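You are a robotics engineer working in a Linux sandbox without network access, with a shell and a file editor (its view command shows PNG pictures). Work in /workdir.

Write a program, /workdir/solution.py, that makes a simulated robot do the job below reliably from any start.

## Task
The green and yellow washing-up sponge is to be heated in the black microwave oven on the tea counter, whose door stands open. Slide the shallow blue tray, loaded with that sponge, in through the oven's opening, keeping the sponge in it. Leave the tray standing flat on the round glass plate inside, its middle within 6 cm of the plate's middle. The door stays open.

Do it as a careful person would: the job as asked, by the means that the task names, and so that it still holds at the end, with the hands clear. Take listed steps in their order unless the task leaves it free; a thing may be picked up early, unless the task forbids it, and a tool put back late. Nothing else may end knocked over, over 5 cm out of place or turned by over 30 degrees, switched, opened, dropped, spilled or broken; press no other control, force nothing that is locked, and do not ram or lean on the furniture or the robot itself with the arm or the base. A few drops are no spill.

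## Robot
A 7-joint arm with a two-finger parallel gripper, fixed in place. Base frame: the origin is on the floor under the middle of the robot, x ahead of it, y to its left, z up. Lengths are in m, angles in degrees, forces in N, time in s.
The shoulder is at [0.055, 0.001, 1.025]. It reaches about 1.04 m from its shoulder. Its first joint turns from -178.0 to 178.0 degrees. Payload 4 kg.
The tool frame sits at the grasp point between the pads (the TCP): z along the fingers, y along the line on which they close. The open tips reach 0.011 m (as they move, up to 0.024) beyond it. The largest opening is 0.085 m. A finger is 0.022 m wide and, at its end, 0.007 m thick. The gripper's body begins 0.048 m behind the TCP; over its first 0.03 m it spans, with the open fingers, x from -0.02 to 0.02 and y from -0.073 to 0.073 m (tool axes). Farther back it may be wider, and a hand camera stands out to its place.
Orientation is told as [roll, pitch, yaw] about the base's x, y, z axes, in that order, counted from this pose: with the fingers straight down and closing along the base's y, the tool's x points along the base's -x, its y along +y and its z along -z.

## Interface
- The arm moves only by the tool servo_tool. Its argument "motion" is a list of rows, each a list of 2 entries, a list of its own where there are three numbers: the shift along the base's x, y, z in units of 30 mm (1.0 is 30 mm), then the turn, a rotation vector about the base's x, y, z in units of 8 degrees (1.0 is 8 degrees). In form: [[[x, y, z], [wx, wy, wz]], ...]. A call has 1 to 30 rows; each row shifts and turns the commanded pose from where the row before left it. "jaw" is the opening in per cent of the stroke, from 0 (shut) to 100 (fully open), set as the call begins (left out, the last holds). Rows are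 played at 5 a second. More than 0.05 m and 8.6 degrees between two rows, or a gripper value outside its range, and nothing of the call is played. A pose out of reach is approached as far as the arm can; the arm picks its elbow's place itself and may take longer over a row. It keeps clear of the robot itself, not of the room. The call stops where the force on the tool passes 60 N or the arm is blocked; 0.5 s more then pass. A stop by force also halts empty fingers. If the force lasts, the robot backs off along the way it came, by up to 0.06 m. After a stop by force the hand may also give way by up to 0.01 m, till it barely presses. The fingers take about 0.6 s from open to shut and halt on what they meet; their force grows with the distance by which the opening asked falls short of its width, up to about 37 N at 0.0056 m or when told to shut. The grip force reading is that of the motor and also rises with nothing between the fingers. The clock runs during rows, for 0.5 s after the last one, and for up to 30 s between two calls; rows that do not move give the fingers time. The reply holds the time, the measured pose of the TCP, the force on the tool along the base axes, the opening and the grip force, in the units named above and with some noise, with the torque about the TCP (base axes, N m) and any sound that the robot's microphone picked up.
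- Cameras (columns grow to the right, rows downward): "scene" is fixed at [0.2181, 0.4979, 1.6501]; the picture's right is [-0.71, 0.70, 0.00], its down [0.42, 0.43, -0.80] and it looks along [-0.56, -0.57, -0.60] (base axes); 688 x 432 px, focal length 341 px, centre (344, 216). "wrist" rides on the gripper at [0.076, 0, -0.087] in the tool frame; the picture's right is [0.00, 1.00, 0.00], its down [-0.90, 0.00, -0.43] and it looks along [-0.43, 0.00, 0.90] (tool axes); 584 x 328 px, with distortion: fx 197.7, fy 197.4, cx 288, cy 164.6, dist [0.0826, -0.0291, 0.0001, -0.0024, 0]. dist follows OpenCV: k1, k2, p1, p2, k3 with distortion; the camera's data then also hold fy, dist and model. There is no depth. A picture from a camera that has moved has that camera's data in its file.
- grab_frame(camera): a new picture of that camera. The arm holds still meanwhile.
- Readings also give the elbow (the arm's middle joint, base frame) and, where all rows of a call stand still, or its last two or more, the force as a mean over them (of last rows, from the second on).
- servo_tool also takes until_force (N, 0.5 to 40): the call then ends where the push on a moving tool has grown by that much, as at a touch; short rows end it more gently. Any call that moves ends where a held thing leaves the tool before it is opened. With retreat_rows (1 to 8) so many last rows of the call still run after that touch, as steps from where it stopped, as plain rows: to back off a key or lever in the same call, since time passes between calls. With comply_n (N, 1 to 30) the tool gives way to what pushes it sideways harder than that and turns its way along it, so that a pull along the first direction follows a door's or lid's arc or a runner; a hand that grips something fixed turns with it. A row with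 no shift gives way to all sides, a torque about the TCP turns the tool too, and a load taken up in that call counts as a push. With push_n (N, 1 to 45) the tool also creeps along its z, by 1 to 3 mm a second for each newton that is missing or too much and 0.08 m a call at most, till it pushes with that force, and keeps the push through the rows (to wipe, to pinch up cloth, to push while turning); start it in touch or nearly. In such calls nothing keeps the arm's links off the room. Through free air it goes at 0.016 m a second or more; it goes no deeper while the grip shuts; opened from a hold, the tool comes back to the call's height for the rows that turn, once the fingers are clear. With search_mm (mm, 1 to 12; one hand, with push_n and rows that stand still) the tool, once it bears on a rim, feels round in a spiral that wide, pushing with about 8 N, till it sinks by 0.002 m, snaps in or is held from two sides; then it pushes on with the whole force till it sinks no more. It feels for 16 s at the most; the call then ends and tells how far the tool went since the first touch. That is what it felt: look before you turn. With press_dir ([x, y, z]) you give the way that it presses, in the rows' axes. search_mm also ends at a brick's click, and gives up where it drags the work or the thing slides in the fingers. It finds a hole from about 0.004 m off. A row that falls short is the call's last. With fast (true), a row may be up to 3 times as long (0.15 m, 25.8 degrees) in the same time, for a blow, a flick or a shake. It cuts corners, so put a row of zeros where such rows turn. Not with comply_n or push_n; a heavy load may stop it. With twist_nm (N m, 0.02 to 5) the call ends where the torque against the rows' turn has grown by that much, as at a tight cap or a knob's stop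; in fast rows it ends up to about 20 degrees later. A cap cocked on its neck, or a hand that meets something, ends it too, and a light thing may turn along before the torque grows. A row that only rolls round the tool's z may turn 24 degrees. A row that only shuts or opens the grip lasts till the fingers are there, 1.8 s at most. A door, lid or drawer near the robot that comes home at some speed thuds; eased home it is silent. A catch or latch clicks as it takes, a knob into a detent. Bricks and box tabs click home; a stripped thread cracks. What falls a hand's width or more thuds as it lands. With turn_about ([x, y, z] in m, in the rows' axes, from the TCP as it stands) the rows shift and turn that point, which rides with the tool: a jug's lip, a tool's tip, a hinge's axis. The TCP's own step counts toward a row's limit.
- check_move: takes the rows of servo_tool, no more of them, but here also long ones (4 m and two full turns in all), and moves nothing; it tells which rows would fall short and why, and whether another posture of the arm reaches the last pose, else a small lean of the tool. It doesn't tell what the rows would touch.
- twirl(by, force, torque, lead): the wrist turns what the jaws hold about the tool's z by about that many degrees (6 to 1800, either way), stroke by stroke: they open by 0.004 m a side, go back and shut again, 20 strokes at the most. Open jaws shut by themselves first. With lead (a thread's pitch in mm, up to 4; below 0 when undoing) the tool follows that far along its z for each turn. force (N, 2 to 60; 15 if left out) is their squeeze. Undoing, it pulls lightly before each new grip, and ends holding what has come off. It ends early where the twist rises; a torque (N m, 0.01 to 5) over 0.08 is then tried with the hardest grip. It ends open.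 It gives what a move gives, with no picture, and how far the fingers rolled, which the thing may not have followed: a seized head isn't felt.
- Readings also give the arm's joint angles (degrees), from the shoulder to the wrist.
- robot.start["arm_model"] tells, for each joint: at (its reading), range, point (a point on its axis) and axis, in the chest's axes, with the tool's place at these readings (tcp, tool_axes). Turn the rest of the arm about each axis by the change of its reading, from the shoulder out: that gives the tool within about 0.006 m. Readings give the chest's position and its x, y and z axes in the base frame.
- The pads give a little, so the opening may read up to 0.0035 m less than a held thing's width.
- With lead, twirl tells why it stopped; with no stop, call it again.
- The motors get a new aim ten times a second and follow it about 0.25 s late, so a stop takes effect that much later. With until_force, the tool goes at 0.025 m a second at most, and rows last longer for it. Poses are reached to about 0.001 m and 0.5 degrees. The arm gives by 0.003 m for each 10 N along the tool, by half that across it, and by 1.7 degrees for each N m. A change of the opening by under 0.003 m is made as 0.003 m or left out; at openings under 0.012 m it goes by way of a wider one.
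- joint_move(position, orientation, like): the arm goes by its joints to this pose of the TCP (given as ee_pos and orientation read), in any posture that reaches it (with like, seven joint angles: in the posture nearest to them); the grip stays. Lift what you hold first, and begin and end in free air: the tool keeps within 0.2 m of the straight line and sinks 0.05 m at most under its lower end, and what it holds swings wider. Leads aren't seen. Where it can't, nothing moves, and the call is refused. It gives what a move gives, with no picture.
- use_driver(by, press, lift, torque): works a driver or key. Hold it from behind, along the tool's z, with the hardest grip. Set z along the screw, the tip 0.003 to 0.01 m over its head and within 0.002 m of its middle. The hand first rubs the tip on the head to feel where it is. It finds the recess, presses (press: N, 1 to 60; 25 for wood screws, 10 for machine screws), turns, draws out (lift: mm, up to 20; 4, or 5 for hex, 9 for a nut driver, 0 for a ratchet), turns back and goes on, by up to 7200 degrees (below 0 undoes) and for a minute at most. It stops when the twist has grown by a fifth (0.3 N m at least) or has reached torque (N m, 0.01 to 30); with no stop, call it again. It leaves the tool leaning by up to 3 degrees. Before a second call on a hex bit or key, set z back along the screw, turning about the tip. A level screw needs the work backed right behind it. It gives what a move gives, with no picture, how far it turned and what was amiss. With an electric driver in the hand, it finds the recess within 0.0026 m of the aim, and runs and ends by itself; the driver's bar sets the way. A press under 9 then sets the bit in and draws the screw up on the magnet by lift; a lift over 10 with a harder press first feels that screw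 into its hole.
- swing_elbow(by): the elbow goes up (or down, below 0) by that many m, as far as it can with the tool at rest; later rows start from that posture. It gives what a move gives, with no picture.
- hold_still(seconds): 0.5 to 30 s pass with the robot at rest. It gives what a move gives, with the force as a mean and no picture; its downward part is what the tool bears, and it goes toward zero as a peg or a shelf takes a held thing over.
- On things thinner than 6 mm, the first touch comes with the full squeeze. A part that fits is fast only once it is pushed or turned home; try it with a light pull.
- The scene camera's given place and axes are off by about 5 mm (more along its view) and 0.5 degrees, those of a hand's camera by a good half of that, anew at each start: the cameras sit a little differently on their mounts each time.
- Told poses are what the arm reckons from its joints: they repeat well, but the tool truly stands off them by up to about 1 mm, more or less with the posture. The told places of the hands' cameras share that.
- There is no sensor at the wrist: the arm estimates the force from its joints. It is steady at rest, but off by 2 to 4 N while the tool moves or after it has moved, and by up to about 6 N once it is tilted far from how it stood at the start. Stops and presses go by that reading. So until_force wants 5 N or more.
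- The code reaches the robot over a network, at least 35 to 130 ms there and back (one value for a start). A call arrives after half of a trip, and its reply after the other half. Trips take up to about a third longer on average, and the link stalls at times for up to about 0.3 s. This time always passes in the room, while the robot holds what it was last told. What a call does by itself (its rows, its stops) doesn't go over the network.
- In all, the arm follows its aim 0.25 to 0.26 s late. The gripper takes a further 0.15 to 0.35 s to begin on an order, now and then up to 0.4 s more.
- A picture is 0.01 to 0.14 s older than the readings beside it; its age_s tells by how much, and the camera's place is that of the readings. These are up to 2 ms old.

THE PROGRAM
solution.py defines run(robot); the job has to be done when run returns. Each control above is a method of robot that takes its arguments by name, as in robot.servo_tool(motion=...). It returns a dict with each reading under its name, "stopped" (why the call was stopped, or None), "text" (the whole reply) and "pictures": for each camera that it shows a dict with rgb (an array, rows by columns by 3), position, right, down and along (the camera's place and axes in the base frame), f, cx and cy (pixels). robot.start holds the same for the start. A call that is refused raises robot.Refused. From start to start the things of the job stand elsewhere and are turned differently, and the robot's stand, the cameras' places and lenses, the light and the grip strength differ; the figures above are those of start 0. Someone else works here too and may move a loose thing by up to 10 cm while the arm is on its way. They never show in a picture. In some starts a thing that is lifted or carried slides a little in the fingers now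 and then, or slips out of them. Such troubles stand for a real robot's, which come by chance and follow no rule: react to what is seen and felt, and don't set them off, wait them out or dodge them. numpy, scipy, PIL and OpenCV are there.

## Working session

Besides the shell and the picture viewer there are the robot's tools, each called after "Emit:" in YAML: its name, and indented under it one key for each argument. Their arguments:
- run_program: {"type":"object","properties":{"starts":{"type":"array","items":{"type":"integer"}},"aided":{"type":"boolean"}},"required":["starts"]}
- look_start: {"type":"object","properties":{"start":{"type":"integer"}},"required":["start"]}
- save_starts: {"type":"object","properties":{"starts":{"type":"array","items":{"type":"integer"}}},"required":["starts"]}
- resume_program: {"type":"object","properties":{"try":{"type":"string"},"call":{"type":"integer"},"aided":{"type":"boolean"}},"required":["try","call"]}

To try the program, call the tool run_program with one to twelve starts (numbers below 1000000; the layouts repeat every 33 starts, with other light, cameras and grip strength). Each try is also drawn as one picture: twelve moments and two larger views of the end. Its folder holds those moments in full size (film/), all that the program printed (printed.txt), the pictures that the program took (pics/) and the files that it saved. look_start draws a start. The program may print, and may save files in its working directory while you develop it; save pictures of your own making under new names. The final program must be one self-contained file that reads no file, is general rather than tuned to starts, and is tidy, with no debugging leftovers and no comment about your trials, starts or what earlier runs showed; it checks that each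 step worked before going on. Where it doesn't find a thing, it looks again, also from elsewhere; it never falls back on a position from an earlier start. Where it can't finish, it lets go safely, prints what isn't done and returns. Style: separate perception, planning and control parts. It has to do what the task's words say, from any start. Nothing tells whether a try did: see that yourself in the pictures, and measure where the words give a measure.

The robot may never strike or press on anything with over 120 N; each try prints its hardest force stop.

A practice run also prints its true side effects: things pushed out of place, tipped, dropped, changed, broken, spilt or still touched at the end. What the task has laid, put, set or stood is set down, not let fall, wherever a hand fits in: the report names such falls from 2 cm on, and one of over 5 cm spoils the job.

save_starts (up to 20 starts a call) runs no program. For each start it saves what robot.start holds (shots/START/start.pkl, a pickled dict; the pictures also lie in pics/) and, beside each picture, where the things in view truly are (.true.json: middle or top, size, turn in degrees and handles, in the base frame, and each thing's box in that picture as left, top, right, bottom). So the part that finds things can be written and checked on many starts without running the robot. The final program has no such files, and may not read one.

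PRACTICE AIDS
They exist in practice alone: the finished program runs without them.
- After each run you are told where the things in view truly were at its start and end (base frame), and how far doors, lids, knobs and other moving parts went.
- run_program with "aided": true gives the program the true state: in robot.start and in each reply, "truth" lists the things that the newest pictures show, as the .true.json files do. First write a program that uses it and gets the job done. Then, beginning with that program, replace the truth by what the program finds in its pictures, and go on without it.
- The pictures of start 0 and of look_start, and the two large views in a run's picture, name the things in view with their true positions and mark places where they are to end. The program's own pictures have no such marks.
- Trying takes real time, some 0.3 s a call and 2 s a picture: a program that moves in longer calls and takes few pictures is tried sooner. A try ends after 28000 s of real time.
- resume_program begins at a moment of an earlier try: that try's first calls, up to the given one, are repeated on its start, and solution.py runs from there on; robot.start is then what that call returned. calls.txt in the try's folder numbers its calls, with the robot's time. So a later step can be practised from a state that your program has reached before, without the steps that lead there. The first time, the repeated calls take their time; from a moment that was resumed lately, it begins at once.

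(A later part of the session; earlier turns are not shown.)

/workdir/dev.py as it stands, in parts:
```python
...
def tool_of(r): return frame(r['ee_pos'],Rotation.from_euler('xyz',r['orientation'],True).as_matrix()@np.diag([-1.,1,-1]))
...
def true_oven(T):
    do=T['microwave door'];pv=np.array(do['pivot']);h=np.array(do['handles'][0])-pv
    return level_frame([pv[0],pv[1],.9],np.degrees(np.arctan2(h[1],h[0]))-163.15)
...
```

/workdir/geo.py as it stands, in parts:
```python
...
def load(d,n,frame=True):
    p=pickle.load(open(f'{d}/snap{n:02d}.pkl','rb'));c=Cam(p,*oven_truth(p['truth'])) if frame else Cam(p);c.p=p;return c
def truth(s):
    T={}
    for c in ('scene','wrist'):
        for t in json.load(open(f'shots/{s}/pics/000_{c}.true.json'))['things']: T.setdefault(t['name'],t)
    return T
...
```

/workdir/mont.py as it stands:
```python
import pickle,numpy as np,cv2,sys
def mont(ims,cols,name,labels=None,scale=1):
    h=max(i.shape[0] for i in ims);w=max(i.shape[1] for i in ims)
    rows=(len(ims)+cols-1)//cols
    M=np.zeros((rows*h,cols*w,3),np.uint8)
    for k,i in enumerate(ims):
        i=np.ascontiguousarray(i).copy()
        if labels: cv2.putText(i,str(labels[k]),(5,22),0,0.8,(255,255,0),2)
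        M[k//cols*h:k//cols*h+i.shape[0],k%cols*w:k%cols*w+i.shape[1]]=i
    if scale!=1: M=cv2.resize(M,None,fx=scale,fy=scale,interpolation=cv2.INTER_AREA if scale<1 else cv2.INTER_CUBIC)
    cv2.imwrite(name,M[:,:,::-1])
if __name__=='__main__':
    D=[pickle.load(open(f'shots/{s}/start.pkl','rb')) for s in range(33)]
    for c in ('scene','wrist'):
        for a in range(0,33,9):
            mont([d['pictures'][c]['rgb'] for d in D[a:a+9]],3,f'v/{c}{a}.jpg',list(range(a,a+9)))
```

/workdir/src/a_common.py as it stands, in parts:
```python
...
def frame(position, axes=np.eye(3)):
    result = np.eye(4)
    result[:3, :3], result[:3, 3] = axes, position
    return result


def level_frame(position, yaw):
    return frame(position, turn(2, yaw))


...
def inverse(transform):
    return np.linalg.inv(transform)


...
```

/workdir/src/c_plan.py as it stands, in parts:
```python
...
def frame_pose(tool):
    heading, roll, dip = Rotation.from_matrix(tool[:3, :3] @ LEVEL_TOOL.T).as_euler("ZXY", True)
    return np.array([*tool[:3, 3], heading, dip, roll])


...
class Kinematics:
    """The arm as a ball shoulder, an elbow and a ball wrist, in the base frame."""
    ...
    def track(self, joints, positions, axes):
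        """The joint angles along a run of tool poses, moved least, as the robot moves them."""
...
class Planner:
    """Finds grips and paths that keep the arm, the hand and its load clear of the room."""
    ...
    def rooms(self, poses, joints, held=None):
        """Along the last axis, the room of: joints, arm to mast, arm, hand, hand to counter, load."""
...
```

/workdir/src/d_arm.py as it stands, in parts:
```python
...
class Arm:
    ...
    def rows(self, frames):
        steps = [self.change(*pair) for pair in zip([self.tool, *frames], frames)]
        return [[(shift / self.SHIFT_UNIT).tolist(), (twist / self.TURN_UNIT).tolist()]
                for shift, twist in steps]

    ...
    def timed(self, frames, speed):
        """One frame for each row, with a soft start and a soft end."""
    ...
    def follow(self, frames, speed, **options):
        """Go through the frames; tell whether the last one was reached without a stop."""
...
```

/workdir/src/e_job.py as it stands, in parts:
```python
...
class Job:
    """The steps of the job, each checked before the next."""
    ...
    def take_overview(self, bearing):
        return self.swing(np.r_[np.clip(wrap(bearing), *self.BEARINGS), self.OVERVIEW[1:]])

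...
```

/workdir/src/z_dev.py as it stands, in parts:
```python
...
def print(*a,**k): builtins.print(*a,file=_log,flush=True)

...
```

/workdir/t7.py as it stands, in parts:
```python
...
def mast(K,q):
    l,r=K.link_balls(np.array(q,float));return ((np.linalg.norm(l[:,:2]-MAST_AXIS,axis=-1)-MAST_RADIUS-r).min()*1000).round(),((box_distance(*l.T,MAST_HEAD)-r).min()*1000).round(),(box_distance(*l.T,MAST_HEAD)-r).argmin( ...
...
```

```bash
cd /workdir && cat src/d_arm.py; cat src/z_dev.py; cat build.sh
```

```text
# ======================================================================================
# Control
# ======================================================================================


class Arm:
    """Moves the tool through frames given in the base frame and keeps the last readings."""

    ROW_TIME, SHIFT_UNIT, TURN_UNIT, STROKE = 0.2, 0.03, 8.0, 0.085
    REST = [[0, 0, 0], [0, 0, 0]]

    def __init__(self, robot):
        self.robot, self.reading = robot, robot.start

    @property
    def tool(self):
        axes = Rotation.from_euler("xyz", self.reading["orientation"], True).as_matrix()
        return frame(self.reading["ee_pos"], axes @ np.diag([-1.0, 1, -1]))

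    @property
    def joints(self):
        return np.array(self.reading["joint angles"])

    @property
    def pinches_wall(self):
        return 0.3 * TRAY_WALL < self.reading["gripper_width"] < 2 * TRAY_WALL

    @staticmethod
    def change(first, second):
        twist = Rotation.from_matrix(second[:3, :3] @ first[:3, :3].T).as_rotvec(degrees=True)
        return second[:3, 3] - first[:3, 3], twist

    def rows(self, frames):
        steps = [self.change(*pair) for pair in zip([self.tool, *frames], frames)]
        return [[(shift / self.SHIFT_UNIT).tolist(), (twist / self.TURN_UNIT).tolist()]
                for shift, twist in steps]

    def is_at(self, goal, slack=1.0):
        shift, twist = self.change(self.tool, goal)
        return np.linalg.norm(shift) < 0.005 * slack and np.linalg.norm(twist) < 2 * slack

    def timed(self, frames, speed):
        """One frame for each row, with a soft start and a soft end."""
        frames = [self.tool, *frames]
        steps = [self.change(*pair) for pair in zip(frames, frames[1:])]
        marks = np.cumsum([0] + [max(np.linalg.norm(shift), 0.005 * np.linalg.norm(twist), 1e-6)
                                 for shift, twist in steps])
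        count = int(marks[-1] / (speed * self.ROW_TIME)) + 3
        pace = np.minimum(np.minimum(np.arange(count), np.arange(count)[::-1]) + 1, 3)
        result = []
        for place in np.interp(np.cumsum(pace) / pace.sum() * marks[-1], marks, range(len(marks))):
            leg = min(int(place), len(steps) - 1)
            shift, twist = (part * (place - leg) for part in steps[leg])
            axes = Rotation.from_rotvec(twist, degrees=True).as_matrix() @ frames[leg][:3, :3]
            result.append(frame(frames[leg][:3, 3] + shift, axes))
        return result

    def follow(self, frames, speed, **options):
        """Go through the frames; tell whether the last one was reached without a stop."""
        frames = self.timed(frames, speed)
        for first in range(0, len(frames), 30):
            part = frames[first:first + 30]
            self.reading = self.robot.servo_tool(motion=self.rows(part), **options)
            if self.reading["stopped"] or not self.is_at(part[-1]):
                return False
        return True

    def take_posture(self, goal, joints):
        """Go by the joints; tell whether the goal was reached."""
        angles = Rotation.from_matrix(goal[:3, :3] @ np.diag([-1.0, 1, -1])).as_euler("xyz", True)
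        try:
            self.reading = self.robot.joint_move(
                position=goal[:3, 3].tolist(), orientation=angles.tolist(), like=joints.tolist())
        except self.robot.Refused:
            return False
        return self.is_at(goal, 2)

    def open_to(self, opening):
        self.reading = self.robot.servo_tool(motion=[self.REST] * 4,
                                             jaw=100 * opening / self.STROKE)

    def picture(self, camera="wrist"):
        reply = self.robot.grab_frame(camera=camera)
        if "ee_pos" in reply:
            self.reading = reply
        return reply["pictures"][camera]

import pickle
np.set_printoptions(precision=4,suppress=True,linewidth=200)
class Spy:
    def __init__(s,robot):
        s.r=robot;s.start=robot.start;s.Refused=robot.Refused;s.truth={};s.n=0;s.k=0;s.last=s.start;s.upd(s.start)
    def upd(s,r):
        for x in r.get('truth') or []: s.truth[x['name']]=x
        if 'ee_pos' in r: s.last=r
    def __getattr__(s,name):
        def call(**k):
            r=getattr(s.r,name)(**k);s.upd(r);s.k+=1
            known=('stopped','text','t','ee_pos','orientation','force','ft_torque','gripper_width','grasp_force','joint angles','elbow',"joints allow a turn about the tool's z of",'chest position','chest axes','truth','pictures','mean force')
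            tr=[(x['centre'],x['yaw'],x['tilt']) for x in r.get('truth') or [] if x['name']=='ticket tray']
            if name=='grab_frame':
                p=dict(r['pictures'][k['camera']]);p.update(cam=k['camera'],truth=dict(s.truth),reading={a:b for a,b in s.last.items() if a not in('pictures','truth')})
                pickle.dump(p,open('snap%02d.pkl'%s.n,'wb'));print('  #%d snap%02d'%(s.k,s.n),k['camera'],*tr);s.n+=1
            elif 'ee_pos' in r:
                print('  #%d'%s.k,name[:5],len(k.get('motion',[])),'t',r['t'],r['ee_pos'],'q',[round(x) for x in r['joint angles']],'F',r['force'],'w',r['gripper_width'],r['grasp_force'],*tr,r['stopped'] or '',{a:b for a,b in r.items() if a not in known} or '')
            else: print('  #%d'%s.k,name,r['text'][:200])
            return r
        return call
_run=run
def run(robot): _run(Spy(robot))
import builtins,io
_log=open('log.txt','w')
def print(*a,**k): builtins.print(*a,file=_log,flush=True)

import time as _t
def _wrap(cls,name,show=None):
    f=getattr(cls,name)
    def g(self,*a,**k):
        t=_t.time()
        try: r=f(self,*a,**k)
        except Exception as e: print('!!',name,type(e).__name__,e);raise
        print('>>',name,'%.1fs'%(_t.time()-t),show(self,r,a) if show else '');return r
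    setattr(cls,name,g)
def tilt_of(t): return np.degrees(np.arccos(np.clip(t[2,2],-1,1)))
def _err(job,f):
    t=job.arm.robot.truth.get('ticket tray');s='at %s yaw %.1f tilt %.1f'%(f[:3,3],yaw_of(f),tilt_of(f))
    if t: s+=' ERR %s %.1f true tilt %s'%(((apply(inverse(job.oven@f),t['centre'])-[0,0,.015])*1000).round(1),wrap(2*(yaw_of(job.oven@f)-t['yaw']))/2,t['tilt'])
    return s
def _sp(j):
    t=j.arm.robot.truth.get('counter sponge')
    return ' sp %s %.0f %s'%((j.sponge[:2,3]*1000).round(),yaw_of(j.sponge),(apply(inverse(j.oven@j.tray),t['centre'])*1000).round() if t else '')
_wrap(Job,'adopt_oven',lambda j,r,a:(r,r and (j.oven[:3,3],round(yaw_of(j.oven),2),j.mount[:3,3],'plate',apply(j.oven,PLATE_MIDDLE),pickle.dump((j.oven,yaw_of(j.sight.to_door),j.mount),open('fit.pkl','wb')))))
_wrap(Job,'find_tray',lambda j,r,a:_err(j,j.tray)+_sp(j))
_wrap(Job,'confirm_tray',lambda j,r,a:_err(j,j.tray)+_sp(j))
_wrap(Job,'measure_hold',lambda j,r,a:'slide %.1f %s %s'%(r*1000,Rotation.from_matrix((inverse(j.grip.held)@j.held)[:3,:3]).as_rotvec(degrees=True).round(1),_err(j,j.tool@j.held)))
_wrap(Job,'pick_up',lambda j,r,a:j.grip)
_wrap(Job,'room',lambda j,r,a:round(r,4))
_wrap(Grip,'sweep')
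for _n in 'descend carry slide_in set_down let_go push_in face'.split(): _wrap(Job,_n)
_cl=[]
_wrap(Sight,'clutter',lambda j,r,a:(_cl.append(0),np.save('clutter%d.npy'%len(_cl),r),len(r))[2])
#!/bin/sh
cd /workdir; cat src/a_common.py src/b_see.py src/c_plan.py src/d_arm.py src/e_job.py $@ > solution.py; python -m py_compile solution.py
```

```bash
cd /workdir && cat src/b_see.py
```

```text
# ======================================================================================
# Perception. "Marks" lie on the edges of a shape; each is three points: one on the edge,
# one a little farther along it and one a little inside.
# ======================================================================================

# The right half of the hand, with the jaws ajar, as (y, z) in mm on the fingers' upper plane:
# its rough outline, and its straight edges as their two ends and a point on their dark side.
HAND_OUTLINE = [(68, -72), (39, -19), (23, -18), (21, 11), (15, 22)]
HAND_EDGES = [((56.9, -51.6), (40.6, -23.3), (30, -45)), ((37.5, -19.2), (32.5, -20), (35, -30)),
              ((20.5, -13), (20.6, 8), (10, 0)), ((15.1, -12), (15.2, 10), (25, 0)),
              ((15, -13), (10, -13), (12, -25)), ((8, -33), (7.2, -48), (20, -40))]
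MOUNT_SPREAD = [0.003, 0.003, 0.003, 0.25, 0.25, 0.25]  # of the hand camera about its told place


def on_fingers(points, side):
    return np.array([(11, side * y, z) for y, z in points]) / 1000


def edge_marks(first, last, inside, spacing):
    first, last = np.asarray(first, float), np.asarray(last, float)
    count = max(int(np.linalg.norm(last - first) / spacing), 2)
    points = np.linspace(first, last, count + 2)[1:-1]
    return np.stack([points, points + 0.01 * (last - first), points + 0.01 * (inside - points)], 1)


def outline_marks(box, eye, spacing):
    """Marks on the edges that bound a box as it is seen from the eye."""
    box = np.array(box)
    facing = np.stack([eye < box[:, 0], eye > box[:, 1]], 1)
    marks = [np.zeros((0, 3, 3))]
    for axis, first, second in itertools.product(range(3), (0, 1), (0, 1)):
        i, j = (axis + 1) % 3, (axis + 2) % 3
        if facing[i, first] != facing[j, second]:
            ends = box.T.copy()
            ends[:, i], ends[:, j] = box[i, first], box[j, second]
            marks.append(edge_marks(*ends, box.mean(1), spacing))
    return np.concatenate(marks)


def hides(box, eye, points, margin):
    """Whether the box, grown by the margin, lies between the eye and each point."""
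    ends = (np.transpose(box) + [[-margin], [margin]] - eye) / (points - eye + 1e-9)[..., None, :]
    near, far = ends.min(-2).max(-1), ends.max(-2).min(-1)
    return (near < far) & (near < 1) & (far > 0)


def nudge(values):
    """The frame of a small shift (three values) and turn (three more)."""
    return frame(values[:3], Rotation.from_rotvec(values[3:6], degrees=True).as_matrix())


class View:
    """A picture and its camera. For the hand camera, "tool" is the tool's frame at that time."""

    def __init__(self, picture, tool=None, mount=np.eye(4)):
        axes = np.transpose([picture[key] for key in ("right", "down", "along")])
        self.told, self.tool = frame(picture["position"], axes), tool
        self.focal = np.array([picture["f"], picture.get("fy", picture["f"])])
        self.centre = np.array([picture["cx"], picture["cy"]]) - 0.5
        self.distortion = np.array(picture.get("dist", np.zeros(5)), float)
        rgb = cv2.GaussianBlur(np.float32(picture["rgb"]), (0, 0), 0.7)
        grey = rgb.mean(2)
        white = np.median(rgb[grey >= np.percentile(grey, 75)], axis=0)
        self.rgb = rgb * (180 / (white + 1))
        red, green, blue = np.moveaxis(self.rgb, -1, 0)
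        self.darkness, self.blueness = -(red + green + blue) / 3, blue - red
        self.blue = np.uint8((blue - red > 0.3 * (blue + red + 20)) & (blue > green))
        self.green = np.uint8((green - blue > 0.12 * (green + blue + 20)) & (green > 0.9 * red))
        self.remount(mount)

    def remount(self, mount):
        """Take the camera to sit off its told place by this frame, and blank out the hand."""
        self.camera = self.told @ mount
        self.free = np.ones_like(self.blue)
        if self.tool is not None:
            hand = np.r_[on_fingers(HAND_OUTLINE, 1), on_fingers(HAND_OUTLINE[::-1], -1)]
            cv2.fillPoly(self.free, [np.int32(self.pixels(apply(self.tool, hand)))], 0)
            self.free = cv2.erode(self.free, np.ones((11, 11), np.uint8))

    def project(self, points):
        """Pixels of points given in the camera's frame."""
        flat = points[..., :2] / np.maximum(points[..., 2:], 1e-3)
        square = np.minimum((flat * flat).sum(-1, keepdims=True), 3.2)
        k1, k2, p1, p2, _ = self.distortion
        skew = np.clip(2 * flat @ [[p2], [p1]], -0.1, 0.1)
        bent = flat * (1 + k1 * square + k2 * square ** 2 + skew) + square * [p2, p1]
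        return bent * self.focal + self.centre

    def pixels(self, points):
        return self.project(apply(inverse(self.camera), points))

    def rays(self, pixels):
        flat = cv2.undistortPoints(((pixels - self.centre) / self.focal).reshape(-1, 1, 2),
                                   np.eye(3), self.distortion).reshape(pixels.shape)
        return flat @ self.camera[:3, :2].T + self.camera[:3, 2]

    def sample(self, image, pixels, order=0):
        return ndimage.map_coordinates(image, np.moveaxis(pixels[..., ::-1], -1, 0), order=order)

    def find_edges(self, image, marks, reach):
        """Near each mark (camera frame), where the image rises most toward the inside.

        Returns those pixels, the edges' normals, which marks are in view and which were found.
        """
        pixels, along, inside = np.moveaxis(self.project(marks), 1, 0)
        normals = (along - pixels)[:, ::-1] * [1, -1]
        normals *= np.sign((normals * (inside - pixels)).sum(1, keepdims=True))
        normals /= np.linalg.norm(normals, axis=1, keepdims=True) + 1e-12
        offsets = np.arange(-reach - 1.5, reach + 1.6, 0.5)
        line = pixels[:, None] + offsets[:, None] * normals[:, None]
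        values, free = self.sample(image, line, 1), self.sample(self.free, line)
        rise = (values[:, 4:] - values[:, :-4]) * (free[:, 4:] & free[:, :-4])
        offsets = offsets[2:-2]
        best = (rise * (1 - 0.5 * (offsets / reach) ** 2))[:, 1:-1].argmax(1) + 1
        before, peak, after = (rise[np.arange(len(best)), best + step] for step in (-1, 0, 1))
        fine = np.clip((after - before) / np.maximum(2 * peak - before - after, 1e-6), -1, 1) / 4
        in_view = self.sample(self.free, pixels) > 0
        found = in_view & (np.minimum(before, after) > 10)
        return pixels + (offsets[best] + fine)[:, None] * normals, normals, in_view, found


@dataclass
class Outline:
    """Marks to be found in an image; "placed" maps a fit's values to their frame in the camera's."""
    view: View
    image: np.ndarray
    marks: np.ndarray
    placed: callable

    def search(self, values, reach):
        pixels, normals, in_view, found = self.view.find_edges(
            self.image, apply(self.placed(values), self.marks), reach)
        self.points, self.pixels, self.normals = self.marks[found, 0], pixels[found], normals[found]
        self.count = in_view.sum()

    def misses(self, values):
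        pixels = self.view.project(apply(self.placed(values), self.points))
        return ((pixels - self.pixels) * self.normals).sum(1)


def fit_edges(outlines_at, spread, reaches):
    """Values, likely to lie within the spread, that lay outlines on the edges in their images.

    Also returns how many marks then lie on an edge, and how many are in view.
    """
    def errors(values, outlines, scale):
        misses = np.concatenate([outline.misses(values) for outline in outlines]) / scale
        return np.r_[np.sign(misses) * np.sqrt(np.log1p(misses ** 2)), 2 * values / spread]

    values = np.zeros(len(spread))
    for reach in reaches:
        outlines = outlines_at(values)
        for outline in outlines:
            outline.search(values, reach)
        values = least_squares(errors, values, x_scale=spread, args=(outlines, reach / 4),
                               max_nfev=15).x
    hits = sum((np.abs(outline.misses(values)) < 1.5).sum() for outline in outlines)
    return values, hits, sum(outline.count for outline in outlines)


def door_frame(oven, angle):
    return oven @ level_frame([0, 0, 0], -angle)


def hand_outline(views):
    """The fingers' edges in the mean of these views, placed by a nudge of the camera."""
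    marks = np.concatenate([edge_marks(*on_fingers(edge, side), 0.0015)
                            for edge in HAND_EDGES for side in (1, -1)])
    bare = copy.copy(views[0])
    bare.free = np.ones_like(bare.free)
    return Outline(bare, np.mean([view.darkness for view in views], 0), marks,
                   lambda values: inverse(bare.told @ nudge(values)) @ bare.tool)


def search_oven(views, shoulder, cell=0.008):
    """The oven frame at which the dark top of oven and door stands out best, and how well."""
    ring = np.array([(OVEN_FRONT, PANEL[1][1], 0), (OVEN_FRONT, 0, 0), (OVEN_BACK, 0, 0),
                     (OVEN_BACK, OVEN_RIGHT, 0), (0, OVEN_RIGHT, 0)])
    door = apply(door_frame(np.eye(4), DOOR_OPEN), corners(DOOR)[[0, 2, 6, 4]])
    dark, light = [], []
    for first, last in [*zip(ring, ring[1:]), door[:2], door[2:]]:
        outward = turn(2, 90) @ (last - first) / np.linalg.norm(last - first)
        points = edge_marks(first, last, first, 0.03)[:, 0]
        dark.extend(points - 0.012 * outward)
        light.extend(points + 0.014 * outward)
    span = np.arange(-1.3, 1.3, cell)
    plane = level_grid(span + shoulder[0], span + shoulder[1], COUNTER_HEIGHT + OVEN_TOP)
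    maps = []
    for view in views:
        pixels = view.pixels(plane)
        shade = np.log(15 - view.sample(view.darkness, pixels, 1))
        maps.append(np.where(view.sample(view.free, pixels), shade, np.nan))
    middle = 1.3 / cell
    low, size = np.array([0.30, -0.15]), np.int32(np.array([0.55, 0.85]) / cell)
    starts = np.int32(np.round((np.array([dark, light])[..., :2] + low) / cell + middle))
    best = -np.inf, None
    for yaw in np.arange(-180, 180, 2.0):
        score = np.zeros(size, np.float32)
        for image in maps:
            turned = cv2.warpAffine(image, cv2.getRotationMatrix2D((middle, middle), -yaw, 1),
                                    image.shape)
            inside, outside = sliding_window_view(turned, size)[starts[..., 0], starts[..., 1]]
            score += np.nansum(np.clip(outside - inside, -0.2, 0.7) - 0.15, 0)
        if score.max() > best[0]:
            place = low + cell * np.array(np.unravel_index(score.argmax(), size))
            origin = np.r_[shoulder[:2], 0] + turn(2, yaw) @ [*place, COUNTER_HEIGHT]
            best = score.max(), level_frame(origin, yaw)
    return best[1], best[0] / len(dark)


def oven_marks(eye, door_angle):
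    """Marks on those edges of the oven (its frame) and the door (its own) that the eye sees."""
    door = door_frame(np.eye(4), door_angle)
    body, panel = outline_marks(BODY, eye, 0.012), outline_marks(PANEL, eye, 0.012)
    corner = np.array([OVEN_FRONT, LINING_LEFT, LINING_TOP])
    own = np.concatenate([
        body[(body[:, 0, 0] > OVEN_FRONT) | (body[:, 0, 2] > OVEN_BOTTOM)],
        panel[panel[:, 0, 2] < OVEN_TOP],
        edge_marks(corner, corner - [0, 0.32, 0], corner + [0, 0, 0.1], 0.012),
        edge_marks(corner, corner - [0, 0, 0.22], corner + [0, 0.1, 0], 0.012)])
    doors = outline_marks(DOOR, apply(inverse(door), eye), 0.012)

    def seen(points):
        return ~(hides(BODY, eye, points, -0.001) | hides(PANEL, eye, points, -0.001)
                 | hides(DOOR, apply(inverse(door), eye), apply(inverse(door), points), -0.001))

    return own[seen(own[:, 0])], doors[seen(apply(door, doors[:, 0]))]


def fit_oven(views, guess):
    """The oven's frame, its door's angle, the hand camera's mount and the share of edges found."""
    def unpack(values):
        return guess @ level_frame(values[6:9], values[9]), DOOR_OPEN + values[10], nudge(values)

    def placed(view, on_door, values):
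        oven, angle, mount = unpack(values)
        return inverse(view.told @ mount) @ (door_frame(oven, angle) if on_door else oven)

    def outlines_at(values):
        outlines = [hand]
        for view in views:
            eye = inverse(placed(view, False, values))[:3, 3]
            outlines += [Outline(view, view.darkness, marks, partial(placed, view, on_door))
                         for on_door, marks in enumerate(oven_marks(eye, unpack(values)[1]))]
        return outlines

    hand = hand_outline(views)
    spread = np.r_[MOUNT_SPREAD, 0.05, 0.05, 0.01, 5, 3]
    values, hits, count = fit_edges(outlines_at, spread, (20, 14, 10, 6, 4, 2.5))
    return *unpack(values), (hits - hand.count) / max(count - hand.count, 60)


def match_rectangle(grid, half, bands):
    """The level frame of the rectangle that fits best on a grid of points, and its score.

    A band is a map of evidence on the grid, and from where to where beyond the rim it counts.
    """
    cell = grid[0, 1, 1] - grid[0, 0, 1]
    reach = int(np.linalg.norm(half + 0.015) / cell)
    span = cell * np.arange(-reach, reach + 1)
    best = None, -np.inf
    for yaw in np.arange(-90, 90, 3.0):
        beyond = (np.abs(level_grid(span, span, 0) @ turn(2, yaw))[..., :2] - half).max(-1)
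        score = np.zeros(grid.shape[:2])
        for evidence, first, last in bands:
            zone = (first < beyond) & (beyond < last)
            score += cv2.filter2D(np.nan_to_num(evidence), -1, zone / zone.sum(),
                                  borderType=cv2.BORDER_CONSTANT)
        if score.max() > best[1]:
            best = level_frame(grid.reshape(-1, 3)[score.argmax()], yaw), score.max()
    return best


class Sight:
    """Finds the tray, the sponge and other loose things, once the oven is known, in its frame."""

    def __init__(self, oven, door_angle):
        self.oven, self.to_door = oven, inverse(door_frame(np.eye(4), door_angle))

    def read(self, view, image, points):
        """The image's values at these points; NaN where the hand, oven or door is in the way."""
        pixels = view.pixels(apply(self.oven, points))
        seen = view.sample(view.free, pixels) > 0
        eye, ends = apply(inverse(self.oven), view.camera[:3, 3]), points[seen]
        hidden = hides(DOOR, apply(self.to_door, eye), apply(self.to_door, ends), 0.002)
        for box in OVEN_PARTS:
            hidden |= hides(box, eye, ends, 0.002)
        seen[seen] = ~hidden
        return np.where(seen, view.sample(image, pixels), np.nan)

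    def fit_tray(self, view, guess, spread, reach):
        """The tray's frame near the guess, or None if its outline is not there."""
        def placed(values):
            return inverse(view.camera) @ self.oven @ guess @ nudge(values)

        def outlines_at(values):
            marks = outline_marks(TRAY_OUTLINE, inverse(placed(values))[:3, 3], 0.004)
            seen = self.read(view, view.free, apply(guess @ nudge(values), marks[:, 0])) > 0
            return [Outline(view, view.blueness, marks[seen], placed)]

        values, hits, count = fit_edges(outlines_at, np.array(spread), np.geomspace(reach, 2.5, 5))
        return guess @ nudge(values) if hits >= max(0.7 * count, 20) else None

    def search_tray(self, view, height):
        """The tray's frame wherever it stands at this height, or None."""
        grid = level_grid(np.arange(-0.35, 0.40, 0.004), np.arange(-0.60, 0.70, 0.004), height)
        rim, foot = grid + [0, 0, TRAY_HEIGHT], grid + [0, 0, 0.004]
        blue = self.read(view, view.blue, rim)
        guess, score = match_rectangle(grid, TRAY_HALF, [
            (2 * self.read(view, view.blue | view.green, rim) - 1, -1, 0), (blue, -0.01, 0),
            (-blue * self.read(view, view.blue, foot), 0.003, 0.013)])
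        if score < 0.7 or is_inside(guess) != (height > TRAY_HEIGHT):
            return None
        return self.fit_tray(view, guess, [0.02, 0.02, 0.0004, 0.1, 0.1, 10], 8)

    def find_tray(self, view):
        """The frame of the tray, on the counter or on the plate, or None."""
        trays = (self.search_tray(view, height) for height in (0.0, PLATE_MIDDLE[2]))
        return next((tray for tray in trays if tray is not None), None)

    def find_held_tray(self, view, gripped):
        """The frame of the tray in the hand, where it may have sunk since it was gripped."""
        closing = np.abs(view.tool[:3, 1] @ (self.oven @ gripped)[:3, :3]) > 0.5
        spread = [0.003, 0.003, 0.03, *np.where(closing, 12, [2.5, 2.5, 0.5])]
        trays = (self.fit_tray(view, gripped @ frame([0, 0, -sunk]), spread, 28)
                 for sunk in (0, 0.012, 0.024))
        return next((tray for tray in trays if tray is not None), None)

    def find_sponge(self, view, tray):
        """The frame of the sponge's green top in the tray's frame, or None if it is not there."""
        span = np.arange(-0.08, 0.08, 0.002)
        grid = level_grid(span, span, SPONGE_TOP)
        evidence = 2 * self.read(view, view.green, apply(tray, grid)) - 1
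        sponge, score = match_rectangle(grid, SPONGE_HALF, [(evidence, -1, 0)])
        within = (np.abs(sponge[:2, 3]) < TRAY_HALF - SPONGE_HALF + 0.015).all()
        return sponge if score > 0.1 and within else None

    def is_central(self, view, tray):
        """Whether the view shows the whole tray and what stands around it."""
        around = view.pixels(apply(self.oven @ tray, corners(TRAY) * [1.8, 2.4, 2]))
        return ((around > 0).all() and (around < view.free.shape[::-1]).all()
                and (self.read(view, view.free, apply(tray, corners(TRAY)[1::2])) > 0).sum() >= 3)

    def clutter(self, views, tray):
        """Points of the other things on the counter, from edges matched between close views."""
        first, heights = views[0], np.arange(-0.02, 0.25, 0.005)
        edges = cv2.Canny(np.uint8(np.clip(first.rgb, 0, 255)), 30, 60) & first.free
        cover = first.pixels(apply(self.oven @ tray, 1.12 * corners(TRAY)))
        cv2.fillConvexPoly(edges, cv2.convexHull(np.int32(cover)), 0)
        patch = np.array(list(itertools.product((0, -2, 2, -4, 4), repeat=2)))
        eye = apply(inverse(self.oven), first.camera[:3, 3])
        pixels = np.argwhere(edges)[:, None, ::-1] + patch
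        rays = first.rays(pixels) @ self.oven[:3, :3]
        rays /= np.minimum(rays[..., 2:], -0.1)
        feet = eye + rays[:, 0] * (0.005 - eye[2])
        wanted = (self.read(first, first.free, feet) > 0) & (feet[:, 0] > COUNTER_EDGE + 0.01)
        pixels, rays = pixels[wanted], rays[wanted]

        def colours(view, pixels):
            values = cv2.remap(view.rgb, np.float32(pixels), None, cv2.INTER_LINEAR)
            return values - 0.7 * values.mean(1, keepdims=True)

        own = colours(first, pixels)
        costs = np.array([
            np.mean([np.abs(colours(view, view.pixels(points)) - own).mean((1, 2))
                     for view in views[1:]], 0)
            for points in (apply(self.oven, eye + rays * (height - eye[2])) for height in heights)])
        points = eye + rays[:, 0] * (heights[costs.argmin(0), None] - eye[2])
        contrast = np.minimum(own.std(1).mean(1), costs[heights < 0.011].min(0))
        points = points[(costs.min(0) < 0.4 * contrast) & (points[:, 2] < heights[-2])]
        return points[KDTree(points).query_ball_point(points, 0.012, return_length=True) >= 6]
```

```bash
cd /workdir && cat dev.py t7.py ed1.py sm.py showsn.py lg.sh; ls runs | tail -15; ls shots
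```

```text
import pickle,glob,sys,os,time
exec(''.join(open('src/'+f).read() for f in sorted(os.listdir('src')) if f[0] in 'abcde' and f.endswith('.py')))
from mont import mont
np.set_printoptions(precision=4,suppress=True,linewidth=200)
def snaps(d): return [pickle.load(open(f,'rb')) for f in sorted(glob.glob(d+'/snap*.pkl'))]
def tool_of(r): return frame(r['ee_pos'],Rotation.from_euler('xyz',r['orientation'],True).as_matrix()@np.diag([-1.,1,-1]))
def view_of(p):
    v=View(p,tool_of(p['reading']) if p['cam']=='wrist' else None);v.p=p;return v
def true_oven(T):
    do=T['microwave door'];pv=np.array(do['pivot']);h=np.array(do['handles'][0])-pv
    return level_frame([pv[0],pv[1],.9],np.degrees(np.arctan2(h[1],h[0]))-163.15)
def true_tray(T):
    t=T['ticket tray'];return level_frame(np.array(t['centre'])-[0,0,.015],t['yaw'])
def draw(v,outlines,values,s=2):
    im=cv2.resize(np.ascontiguousarray(v.p['rgb']),None,fx=s,fy=s,interpolation=cv2.INTER_CUBIC)
    for o in outlines:
        if o.view is not v: continue
        for p in v.project(apply(o.placed(values),o.marks[:,0])): cv2.circle(im,tuple(np.int32(np.clip(np.round((p+.5)*s-.5),-9999,9999)).tolist()),1,(255,255,0),-1)
        for p,m in zip(o.pixels,o.misses(values)): cv2.circle(im,tuple(np.int32(np.round((p+.5)*s-.5)).tolist()),1,(0,255,0) if abs(m)<1.5 else (255,0,0),-1)
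    return im
def tilt_of(t): return np.degrees(np.arccos(np.clip(t[2,2],-1,1)))
def fits():
    F=pickle.load(open('fits.pkl','rb'))
    for f in glob.glob('runs/*/fit.pkl'): F[os.path.dirname(f)]=pickle.load(open(f,'rb'))
    return F
from t4 import *
def mast(K,q):
    l,r=K.link_balls(np.array(q,float));return ((np.linalg.norm(l[:,:2]-MAST_AXIS,axis=-1)-MAST_RADIUS-r).min()*1000).round(),((box_distance(*l.T,MAST_HEAD)-r).min()*1000).round(),(box_distance(*l.T,MAST_HEAD)-r).argmin()
if __name__=='__main__':
  for s in range(33):
    D=pickle.load(open(f'shots/{s}/start.pkl','rb'));K=Kinematics(D);q=D['joint angles']
    if q[0]>20 or s in (0,1):
        o=true_oven(truth(s));P=Planner(K,o,100);p=frame_pose(inverse(o)@tool_of(D))
        print(s,np.array(q),np.array(D['ee_pos'])*1000,'oven',p[:3]*1000,'room',P.rooms(p,np.array(q))*1000,mast(K,q),'cam',np.array(D['pictures']['scene']['position'])*100,K.shoulder*1000)
  K=Kinematics(pickle.load(open(f'shots/5/start.pkl','rb')))
  print(mast(K,[65,7,-12,70,2,103,103]),mast(K,[65,6,5,64,-1,110,120]),K.chain(np.array([65.,7,-12,70,2,103,103]))[0][[3,5,7]]*1000)
import re
def sub(f,a,b):
    s=open('src/'+f).read();assert s.count(a)==1,(f,a,s.count(a));open('src/'+f,'w').write(s.replace(a,b))
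def between(f,a,b,new):
    s=open('src/'+f).read();i=s.index(a);j=s.index(b,i) if b else len(s);open('src/'+f,'w').write(s[:i]+new+s[j:])
import sys,glob,re
for d in sorted(sum((glob.glob('runs/%s*'%a) for a in sys.argv[1:]),[]),key=lambda d:(d[:8],int(d.split('start')[1]))):
    o=[]
    for l in open(d+'/log.txt'):
        if l.startswith('>> pick_up'): m=re.search(r'quarter=(\d), side=(-?\d), dip=(\d+)',l);o.append('G(%s,%s,%s)'%m.groups())
        elif l.startswith('>> measure_hold'): o.append('%.0f'%float(l.split()[4]))
        elif l.startswith('>> room') and float(l.split()[3])<.0035: o.append('room'+l.split()[3])
        elif l.startswith('>> sweep') or l.startswith('>> push_in'): o.append(l.split()[1].upper())
        elif l.startswith('!!'):
            m='['+l.split(None,3)[3].strip()+']'
            if not o or o[-1]!=m: o+=[l.split()[1],m]
        elif 'left the tool' in l: o.append('SLIP')
        elif 'out of reach' in l: o.append('REACH'+l.split()[0])
        elif 'stopped in' in l: o.append('stop'+l.split()[0])
        elif 'one:' in l: o.append(l.strip().replace('the tray stands ','').replace(" from the plate's middle",''))
    print(d[5:],*o)
import pickle,sys,glob
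from mont import mont
P=[]
for a in sys.argv[1:]:
    if '/' in a: d=a
    else: P.append((d.split('start')[1]+':'+a,pickle.load(open(f'{d}/snap{int(a):02d}.pkl','rb'))))
mont([p['rgb'] for n,p in P],3,'v/a.jpg',[n for n,p in P])
#!/bin/sh
# compact log: lg.sh RUNDIR
grep "^>>\|^!!\|stopped in\|out of reach\|one:\|snap" /workdir/runs/$1/log.txt | sed 's/np.float64//g;s/array//g;s/  */ /g;s/ q \[.*\] F / F /;s/; the commanded.*//;s/ #[0-9]* \(snap[0-9]*\).*/\1/' | awk '/^snap/{s=$1;next}{print s,$0;s=""}' | grep -v ">> \(face\|descend\|carry\|adopt_oven\|clutter\|set_down\|slide_in\)" | sed "s/>> //;s/ [0-9.]*s / /" | cut -c1-${2:-170}
008_start24
008_start8
009_start34
009_start41
009_start43
010_start1
010_start2
010_start37
010_start38
010_start39
010_start40
010_start42
010_start44
010_start56
010_start60
0
1
10
104
11
12
13
137
14
15
16
17
170
18
19
2
20
21
22
23
24
25
26
27
28
29
3
30
31
32
38
4
40
5
6
60
7
71
73
8
9
93
```

```bash
cd /workdir && cat t4.py; cat runs/010_start38/log.txt; cat runs/010_start38/calls.txt | head; ls runs/010_start38 runs/010_start38/film
```

```text
from dev import *
from geo import truth
np.set_printoptions(precision=0)
def setup(s,move=(0,0,0)):
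    T=truth(s);oven=true_oven(T)
    K=Kinematics(pickle.load(open(f'shots/{s}/start.pkl','rb')));P=Planner(K,oven,100)
    tray=inverse(oven)@true_tray(T)
    m=tray[:3,3]+[.02,.169,0]
    pts=[m+[.039*np.cos(a),.039*np.sin(a),z] for a in np.arange(0,6.3,.1) for z in np.arange(0,.096,.005)]+[m+[0,y,z] for y in np.arange(-.077,0,.005) for z in np.arange(0.02,.09,.005)]
    P.set_clutter(np.array(pts));return K,P,tray
def along(K,P,path,q,held=None):
    po=densify(path);Q=K.track(q,*P.in_base(po));return np.minimum(P.rooms(po,Q,held).min(0)*1000,99).round().astype(int),Q[-1]
if __name__=='__main__':
  for s in map(int,sys.argv[1:]):
    K,P,tray=setup(s)
    for _ in range(3):
        t0=time.time();t=next(P.transfers(tray),None)
        if t is None: print(s,'NONE');break
        g=t.grip;a,q=along(K,P,t.descent+g.way_out(tray)[::-1]+t.carry[:1],t.posture);b,q=along(K,P,t.carry,q,g.held)
        e=[g.pose(p) for p in t.places];c,q=along(K,P,e[:-1]+[shifted(e[-1],up=.009)],q,g.held);w=g.way_out(t.places[-1]);d,q=along(K,P,[shifted(e[-1],up=.009)]+w,q)
        r=P.route(w[-1],q)[1];tray=t.places[-1]
        print(s,g.quarter,g.side,g.dip,'desc',a.min(),'carry',b.min(),'end',np.minimum(c[:3],d[:3]),'rise %.0f'%(r*1000),'%.0fs'%(time.time()-t0),end=' ')
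        if is_inside(tray):
            pp=push_path(level_frame([.075,-.181,.052],0));print('push',along(K,P,[w[-1]]+pp,q)[0][:3]);break
        print('place %.2f %.2f %.0f'%(*tray[:2,3],yaw_of(tray)))
  #1 servo 5 t 1.9 [0.1498, 0.3446, 1.2051] q [65, 7, -12, 70, 2, 103, 103] F [0.9, 0.1, 0.3] w 0.0851 0.0 ([0.068, 0.75, 0.915], 38.0, 0) stopped in row 4: the arm was blocked (arm near the robot's body); the commanded pose is now the measured one {'stops so far': 1, 'stopped in row 4': "the arm was blocked (arm near the robot's body); the commanded pose is now the measured one"}
Not done: the loaded tray is not in place on the oven's plate: the hand could not be raised for a look round.
>> let_go 0.0s 
1 1.9 s servo_tool
runs/010_start38:
calls.txt
film
film.png
log.txt
pics
printed.txt
solution.py

runs/010_start38/film:
00_0s.png
01_0s.png
02_0s.png
03_0s.png
04_0s.png
05_0s.png
06_2s.png
07_2s.png
08_2s.png
09_2s.png
10_2s.png
11_2s.png
```

```bash
cd /workdir && cat > t8.py <<'E'
from t7 import *
for s in [5,38,71,104,137,170,7,40,73,24,10,27,60,93,8,29]:
    D=pickle.load(open(f'shots/{s}/start.pkl','rb'));K=Kinematics(D);q=np.array(D['joint angles'])
    o=true_oven(truth(s));P=Planner(K,o,100);T=tool_of(D);p=frame_pose(inverse(o)@T)
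    pos=np.linspace(T[:3,3],[*T[:2,3],1.24],20);Q=K.track(q,pos,np.tile(T[:3,:3],(20,1,1)))
    print(s,q.round(),(T[:3,3]*1000).round(),'ov',(p[:3]*1000).round(),'rm',(P.rooms(p,q)*1000).round(),*mast(K,q),'->',*mast(K,Q[-1]),'cam',(np.array(D['pictures']['scene']['position'])*100).round(),(K.shoulder*1000).round())
E
python t8.py
```

```text
5 [ 66.   4.   6.  79.  -0.  96. 120.] [ 226.  301. 1172.] ov [-198. -328.  272.] rm [ 62.   1. 252. 166. 983.] 88.0 1.0 5 -> 80.0 -2.0 4 cam [  5.  65. 164.] [  60.   -0. 1025.]
38 [ 76.   6.   1.  73.  -0. 101. 105.] [ 150.  345. 1192.] ov [-230. -246.  292.] rm [  49.  -17.  278.  212. 1062.] 75.0 -17.0 5 -> 69.0 -19.0 5 cam [  5.  65. 149.] [  60.    0. 1025.]
71 [ 69.   5.   0.  78.   0.  96. 111.] [ 184.  328. 1169.] ov [-214. -281.  269.] rm [ 62.  -7. 262. 191. 971.] 84.0 -7.0 5 -> 76.0 -9.0 5 cam [  5.  65. 149.] [  60.   -0. 1025.]Traceback (most recent call last):
  File "/workdir/t8.py", line 4, in <module>
    o=true_oven(truth(s));P=Planner(K,o,100);T=tool_of(D);p=frame_pose(inverse(o)@T)
  File "/workdir/dev.py", line 10, in true_oven
    do=T['microwave door'];pv=np.array(do['pivot']);h=np.array(do['handles'][0])-pv
       ~^^^^^^^^^^^^^^^^^^
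KeyError: 'microwave door'
```

```bash
cd /workdir && cat > t8.py <<'E'
from t7 import *
for s in [5,38,71,104,137,170,7,40,73,24,10,27,60,93,8,29]:
    D=pickle.load(open(f'shots/{s}/start.pkl','rb'));K=Kinematics(D);q=np.array(D['joint angles'])
    T=tool_of(D)
    pos=np.linspace(T[:3,3],[*T[:2,3],1.24],20);Q=K.track(q,pos,np.tile(T[:3,:3],(20,1,1)))
    print(s,q.round(),(T[:3,3]*1000).round(),*mast(K,q),'->',Q[-1].round(),*mast(K,Q[-1]),'cam',(np.array(D['pictures']['scene']['position'])*100).round(),(K.shoulder*1000).round())
print(mast(K,[65,7,-12,70,2,103,103]))
E
python t8.py; python - <<'E'
from mont import mont
from PIL import Image
import numpy as np
d='/workdir/runs/010_start38/film/'
mont([np.array(Image.open(d+f).convert('RGB')) for f in ('00_0s.png','11_2s.png')],2,'/workdir/v/a.jpg',['0','2'])
E
```

```text
5 [ 66.   4.   6.  79.  -0.  96. 120.] [ 226.  301. 1172.] 88.0 1.0 5 -> [ 66.   7.   6.  64.  -1. 110. 120.] 80.0 -2.0 4 cam [  5.  65. 164.] [  60.   -0. 1025.]
38 [ 76.   6.   1.  73.  -0. 101. 105.] [ 150.  345. 1192.] 75.0 -17.0 5 -> [ 76.   8.   1.  61.  -0. 110. 105.] 69.0 -19.0 5 cam [  5.  65. 149.] [  60.    0. 1025.]
71 [ 69.   5.   0.  78.   0.  96. 111.] [ 184.  328. 1169.] 84.0 -7.0 5 -> [ 69.   8.   0.  62.  -0. 110. 111.] 76.0 -9.0 5 cam [  5.  65. 149.] [  60.   -0. 1025.]
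104 [ 45.   3.   1.  75.  -0. 102. 136.] [ 295.  233. 1201.] 97.0 14.0 4 -> [ 45.   5.   1.  66.  -0. 109. 135.] 96.0 8.0 4 cam [  5.  65. 165.] [  60.    0. 1025.]
137 [ 51.   3.  -0.  87.   0.  90. 128.] [ 268.  264. 1135.] 95.0 15.0 4 -> [ 51.   5.  -1.  65.   0. 110. 128.] 92.0 5.0 4 cam [  5.  65. 149.] [  60.    0. 1025.]
170 [ 79.   6.   7.  75.  -1.  99. 108.] [ 164.  338. 1185.] 77.0 -16.0 5 -> [ 79.   8.   7.  62.  -1. 110. 108.] 67.0 -18.0 5 cam [  5.  65. 165.] [  60.   -0. 1025.]
7 [ 58.   6.   1.  67.  -0. 107. 123.] [ 243.  288. 1228.] 88.0 4.0 4 -> [ 59.   6.   1.  64.  -0. 110. 122.] 86.0 1.0 4 cam [ 22.  50. 149.] [  60.    0. 1025.]
40 [ 69.   6.   1.  73.  -0. 101. 112.] [ 191.  324. 1195.] 83.0 -8.0 5 -> [ 69.   7.   1.  63.  -0. 110. 112.] 77.0 -7.0 5 cam [  5.  50. 149.] [  60.    0. 1025.]
73 [85.  7. -1. 81.  0. 92. 94.] [  86.  366. 1142.] 53.0 -21.0 5 -> [ 85.  10.  -1.  59.   0. 111.  94.] 49.0 -34.0 5 cam [ 22.  50. 149.] [  60.   -0. 1025.]
24 [ 71.   5.  -0.  89.   0.  86. 108.] [ 170.  336. 1112.] 83.0 -3.0 5 -> [ 71.   8.  -1.  62.   0. 110. 108.] 74.0 -13.0 5 cam [  5.  65. 149.] [  60.    0. 1025.]
10 [ 42.  15.  -2.  65.   0. 100. 136.] [ 360.  286. 1179.] 112.0 25.0 4 -> [ 43.  17.  -2.  50.   1. 113. 136.] 119.0 39.0 4 cam [  5.  65. 149.] [  60.   -0. 1025.]
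27 [ 42.  15.  -1.  64.   0. 101. 136.] [ 364.  289. 1181.] 114.0 29.0 4 -> [ 43.  18.  -1.  49.   0. 113. 136.] 121.0 43.0 4 cam [  5.  65. 149.] [  60.   -0. 1025.]
60 [ 56.  11.  -1.  81.   0.  87. 123.] [ 278.  332. 1113.] 84.0 -3.0 4 -> [ 56.  14.  -1.  54.   0. 112. 123.] 85.0 7.0 4 cam [ 22.  50. 149.] [  60.   -0. 1025.]
93 [ 86.   7.   4.  73.  -0. 100.  98.] [ 109.  360. 1186.] 59.0 -26.0 5 -> [ 85.   9.   4.  60.  -1. 110.  98.] 54.0 -32.0 5 cam [ 22.  50. 149.] [  60.    0. 1025.]
8 [ -42.   15.   17.   66.   -4.   99. -123.] [ 313. -336. 1170.] 187.0 145.0 4 -> [ -44.   19.   17.   48.   -6.  114. -123.] 200.0 173.0 3 cam [ 40.  50. 149.] [  60.    0. 1025.]
29 [-87.   7.   0.  86.   0.  86. -93.] [  82. -367. 1112.] 157.0 102.0 3 -> [-87.  10.   0.  59.  -0. 111. -93.] 166.0 122.0 3 cam [ 40.  50. 149.] [  60.    0. 1025.]
(np.float64(82.0), np.float64(-11.0), np.int64(5))
```

View /workdir/v/a.jpg

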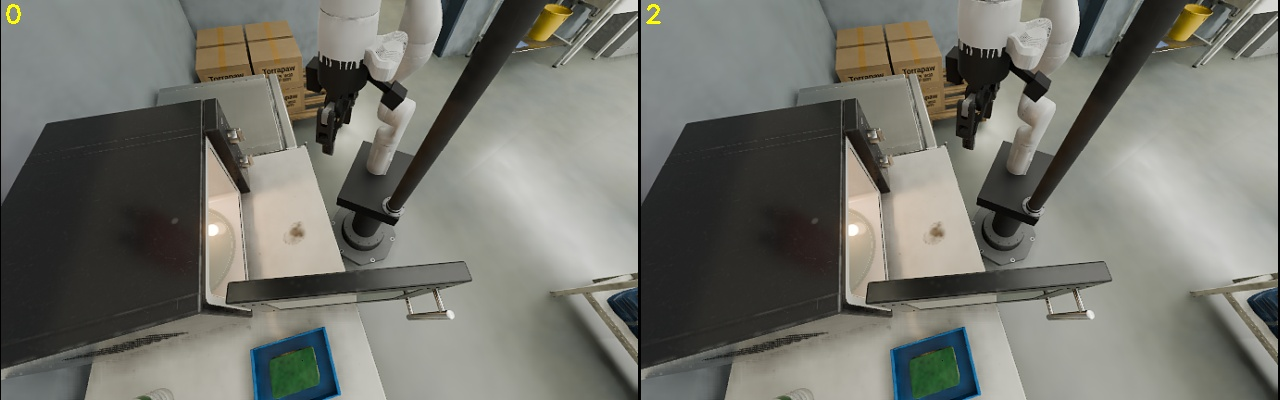

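```bash
cd /workdir && cat > src/y_exp.py <<'E'

def run(robot):
    job=Job(robot);arm=job.arm;sh=job.kinematics.shoulder
    above=arm.tool;above[2,3]=max(above[2,3],1.24)
    for t in (0,-4,-8,-16):
        goal=frame(sh)@level_frame([0,0,0],t)@frame(-sh)@above
        r=robot.check_move(motion=arm.rows(arm.timed([goal],0.05)))
        builtins.print(t,r['text'][:260],{k:v for k,v in r.items() if k not in('text','pictures')} if t==0 else '')
    goal=frame(sh)@level_frame([0,0,0],-8)@frame(-sh)@above
    builtins.print(arm.follow([goal],0.05),arm.reading['stopped'],arm.joints,arm.reading['ee_pos'])
    builtins.print(job.take_overview(45),arm.joints)
E
./build.sh src/z_dev.py src/y_exp.py
```

```text
(no output)
```

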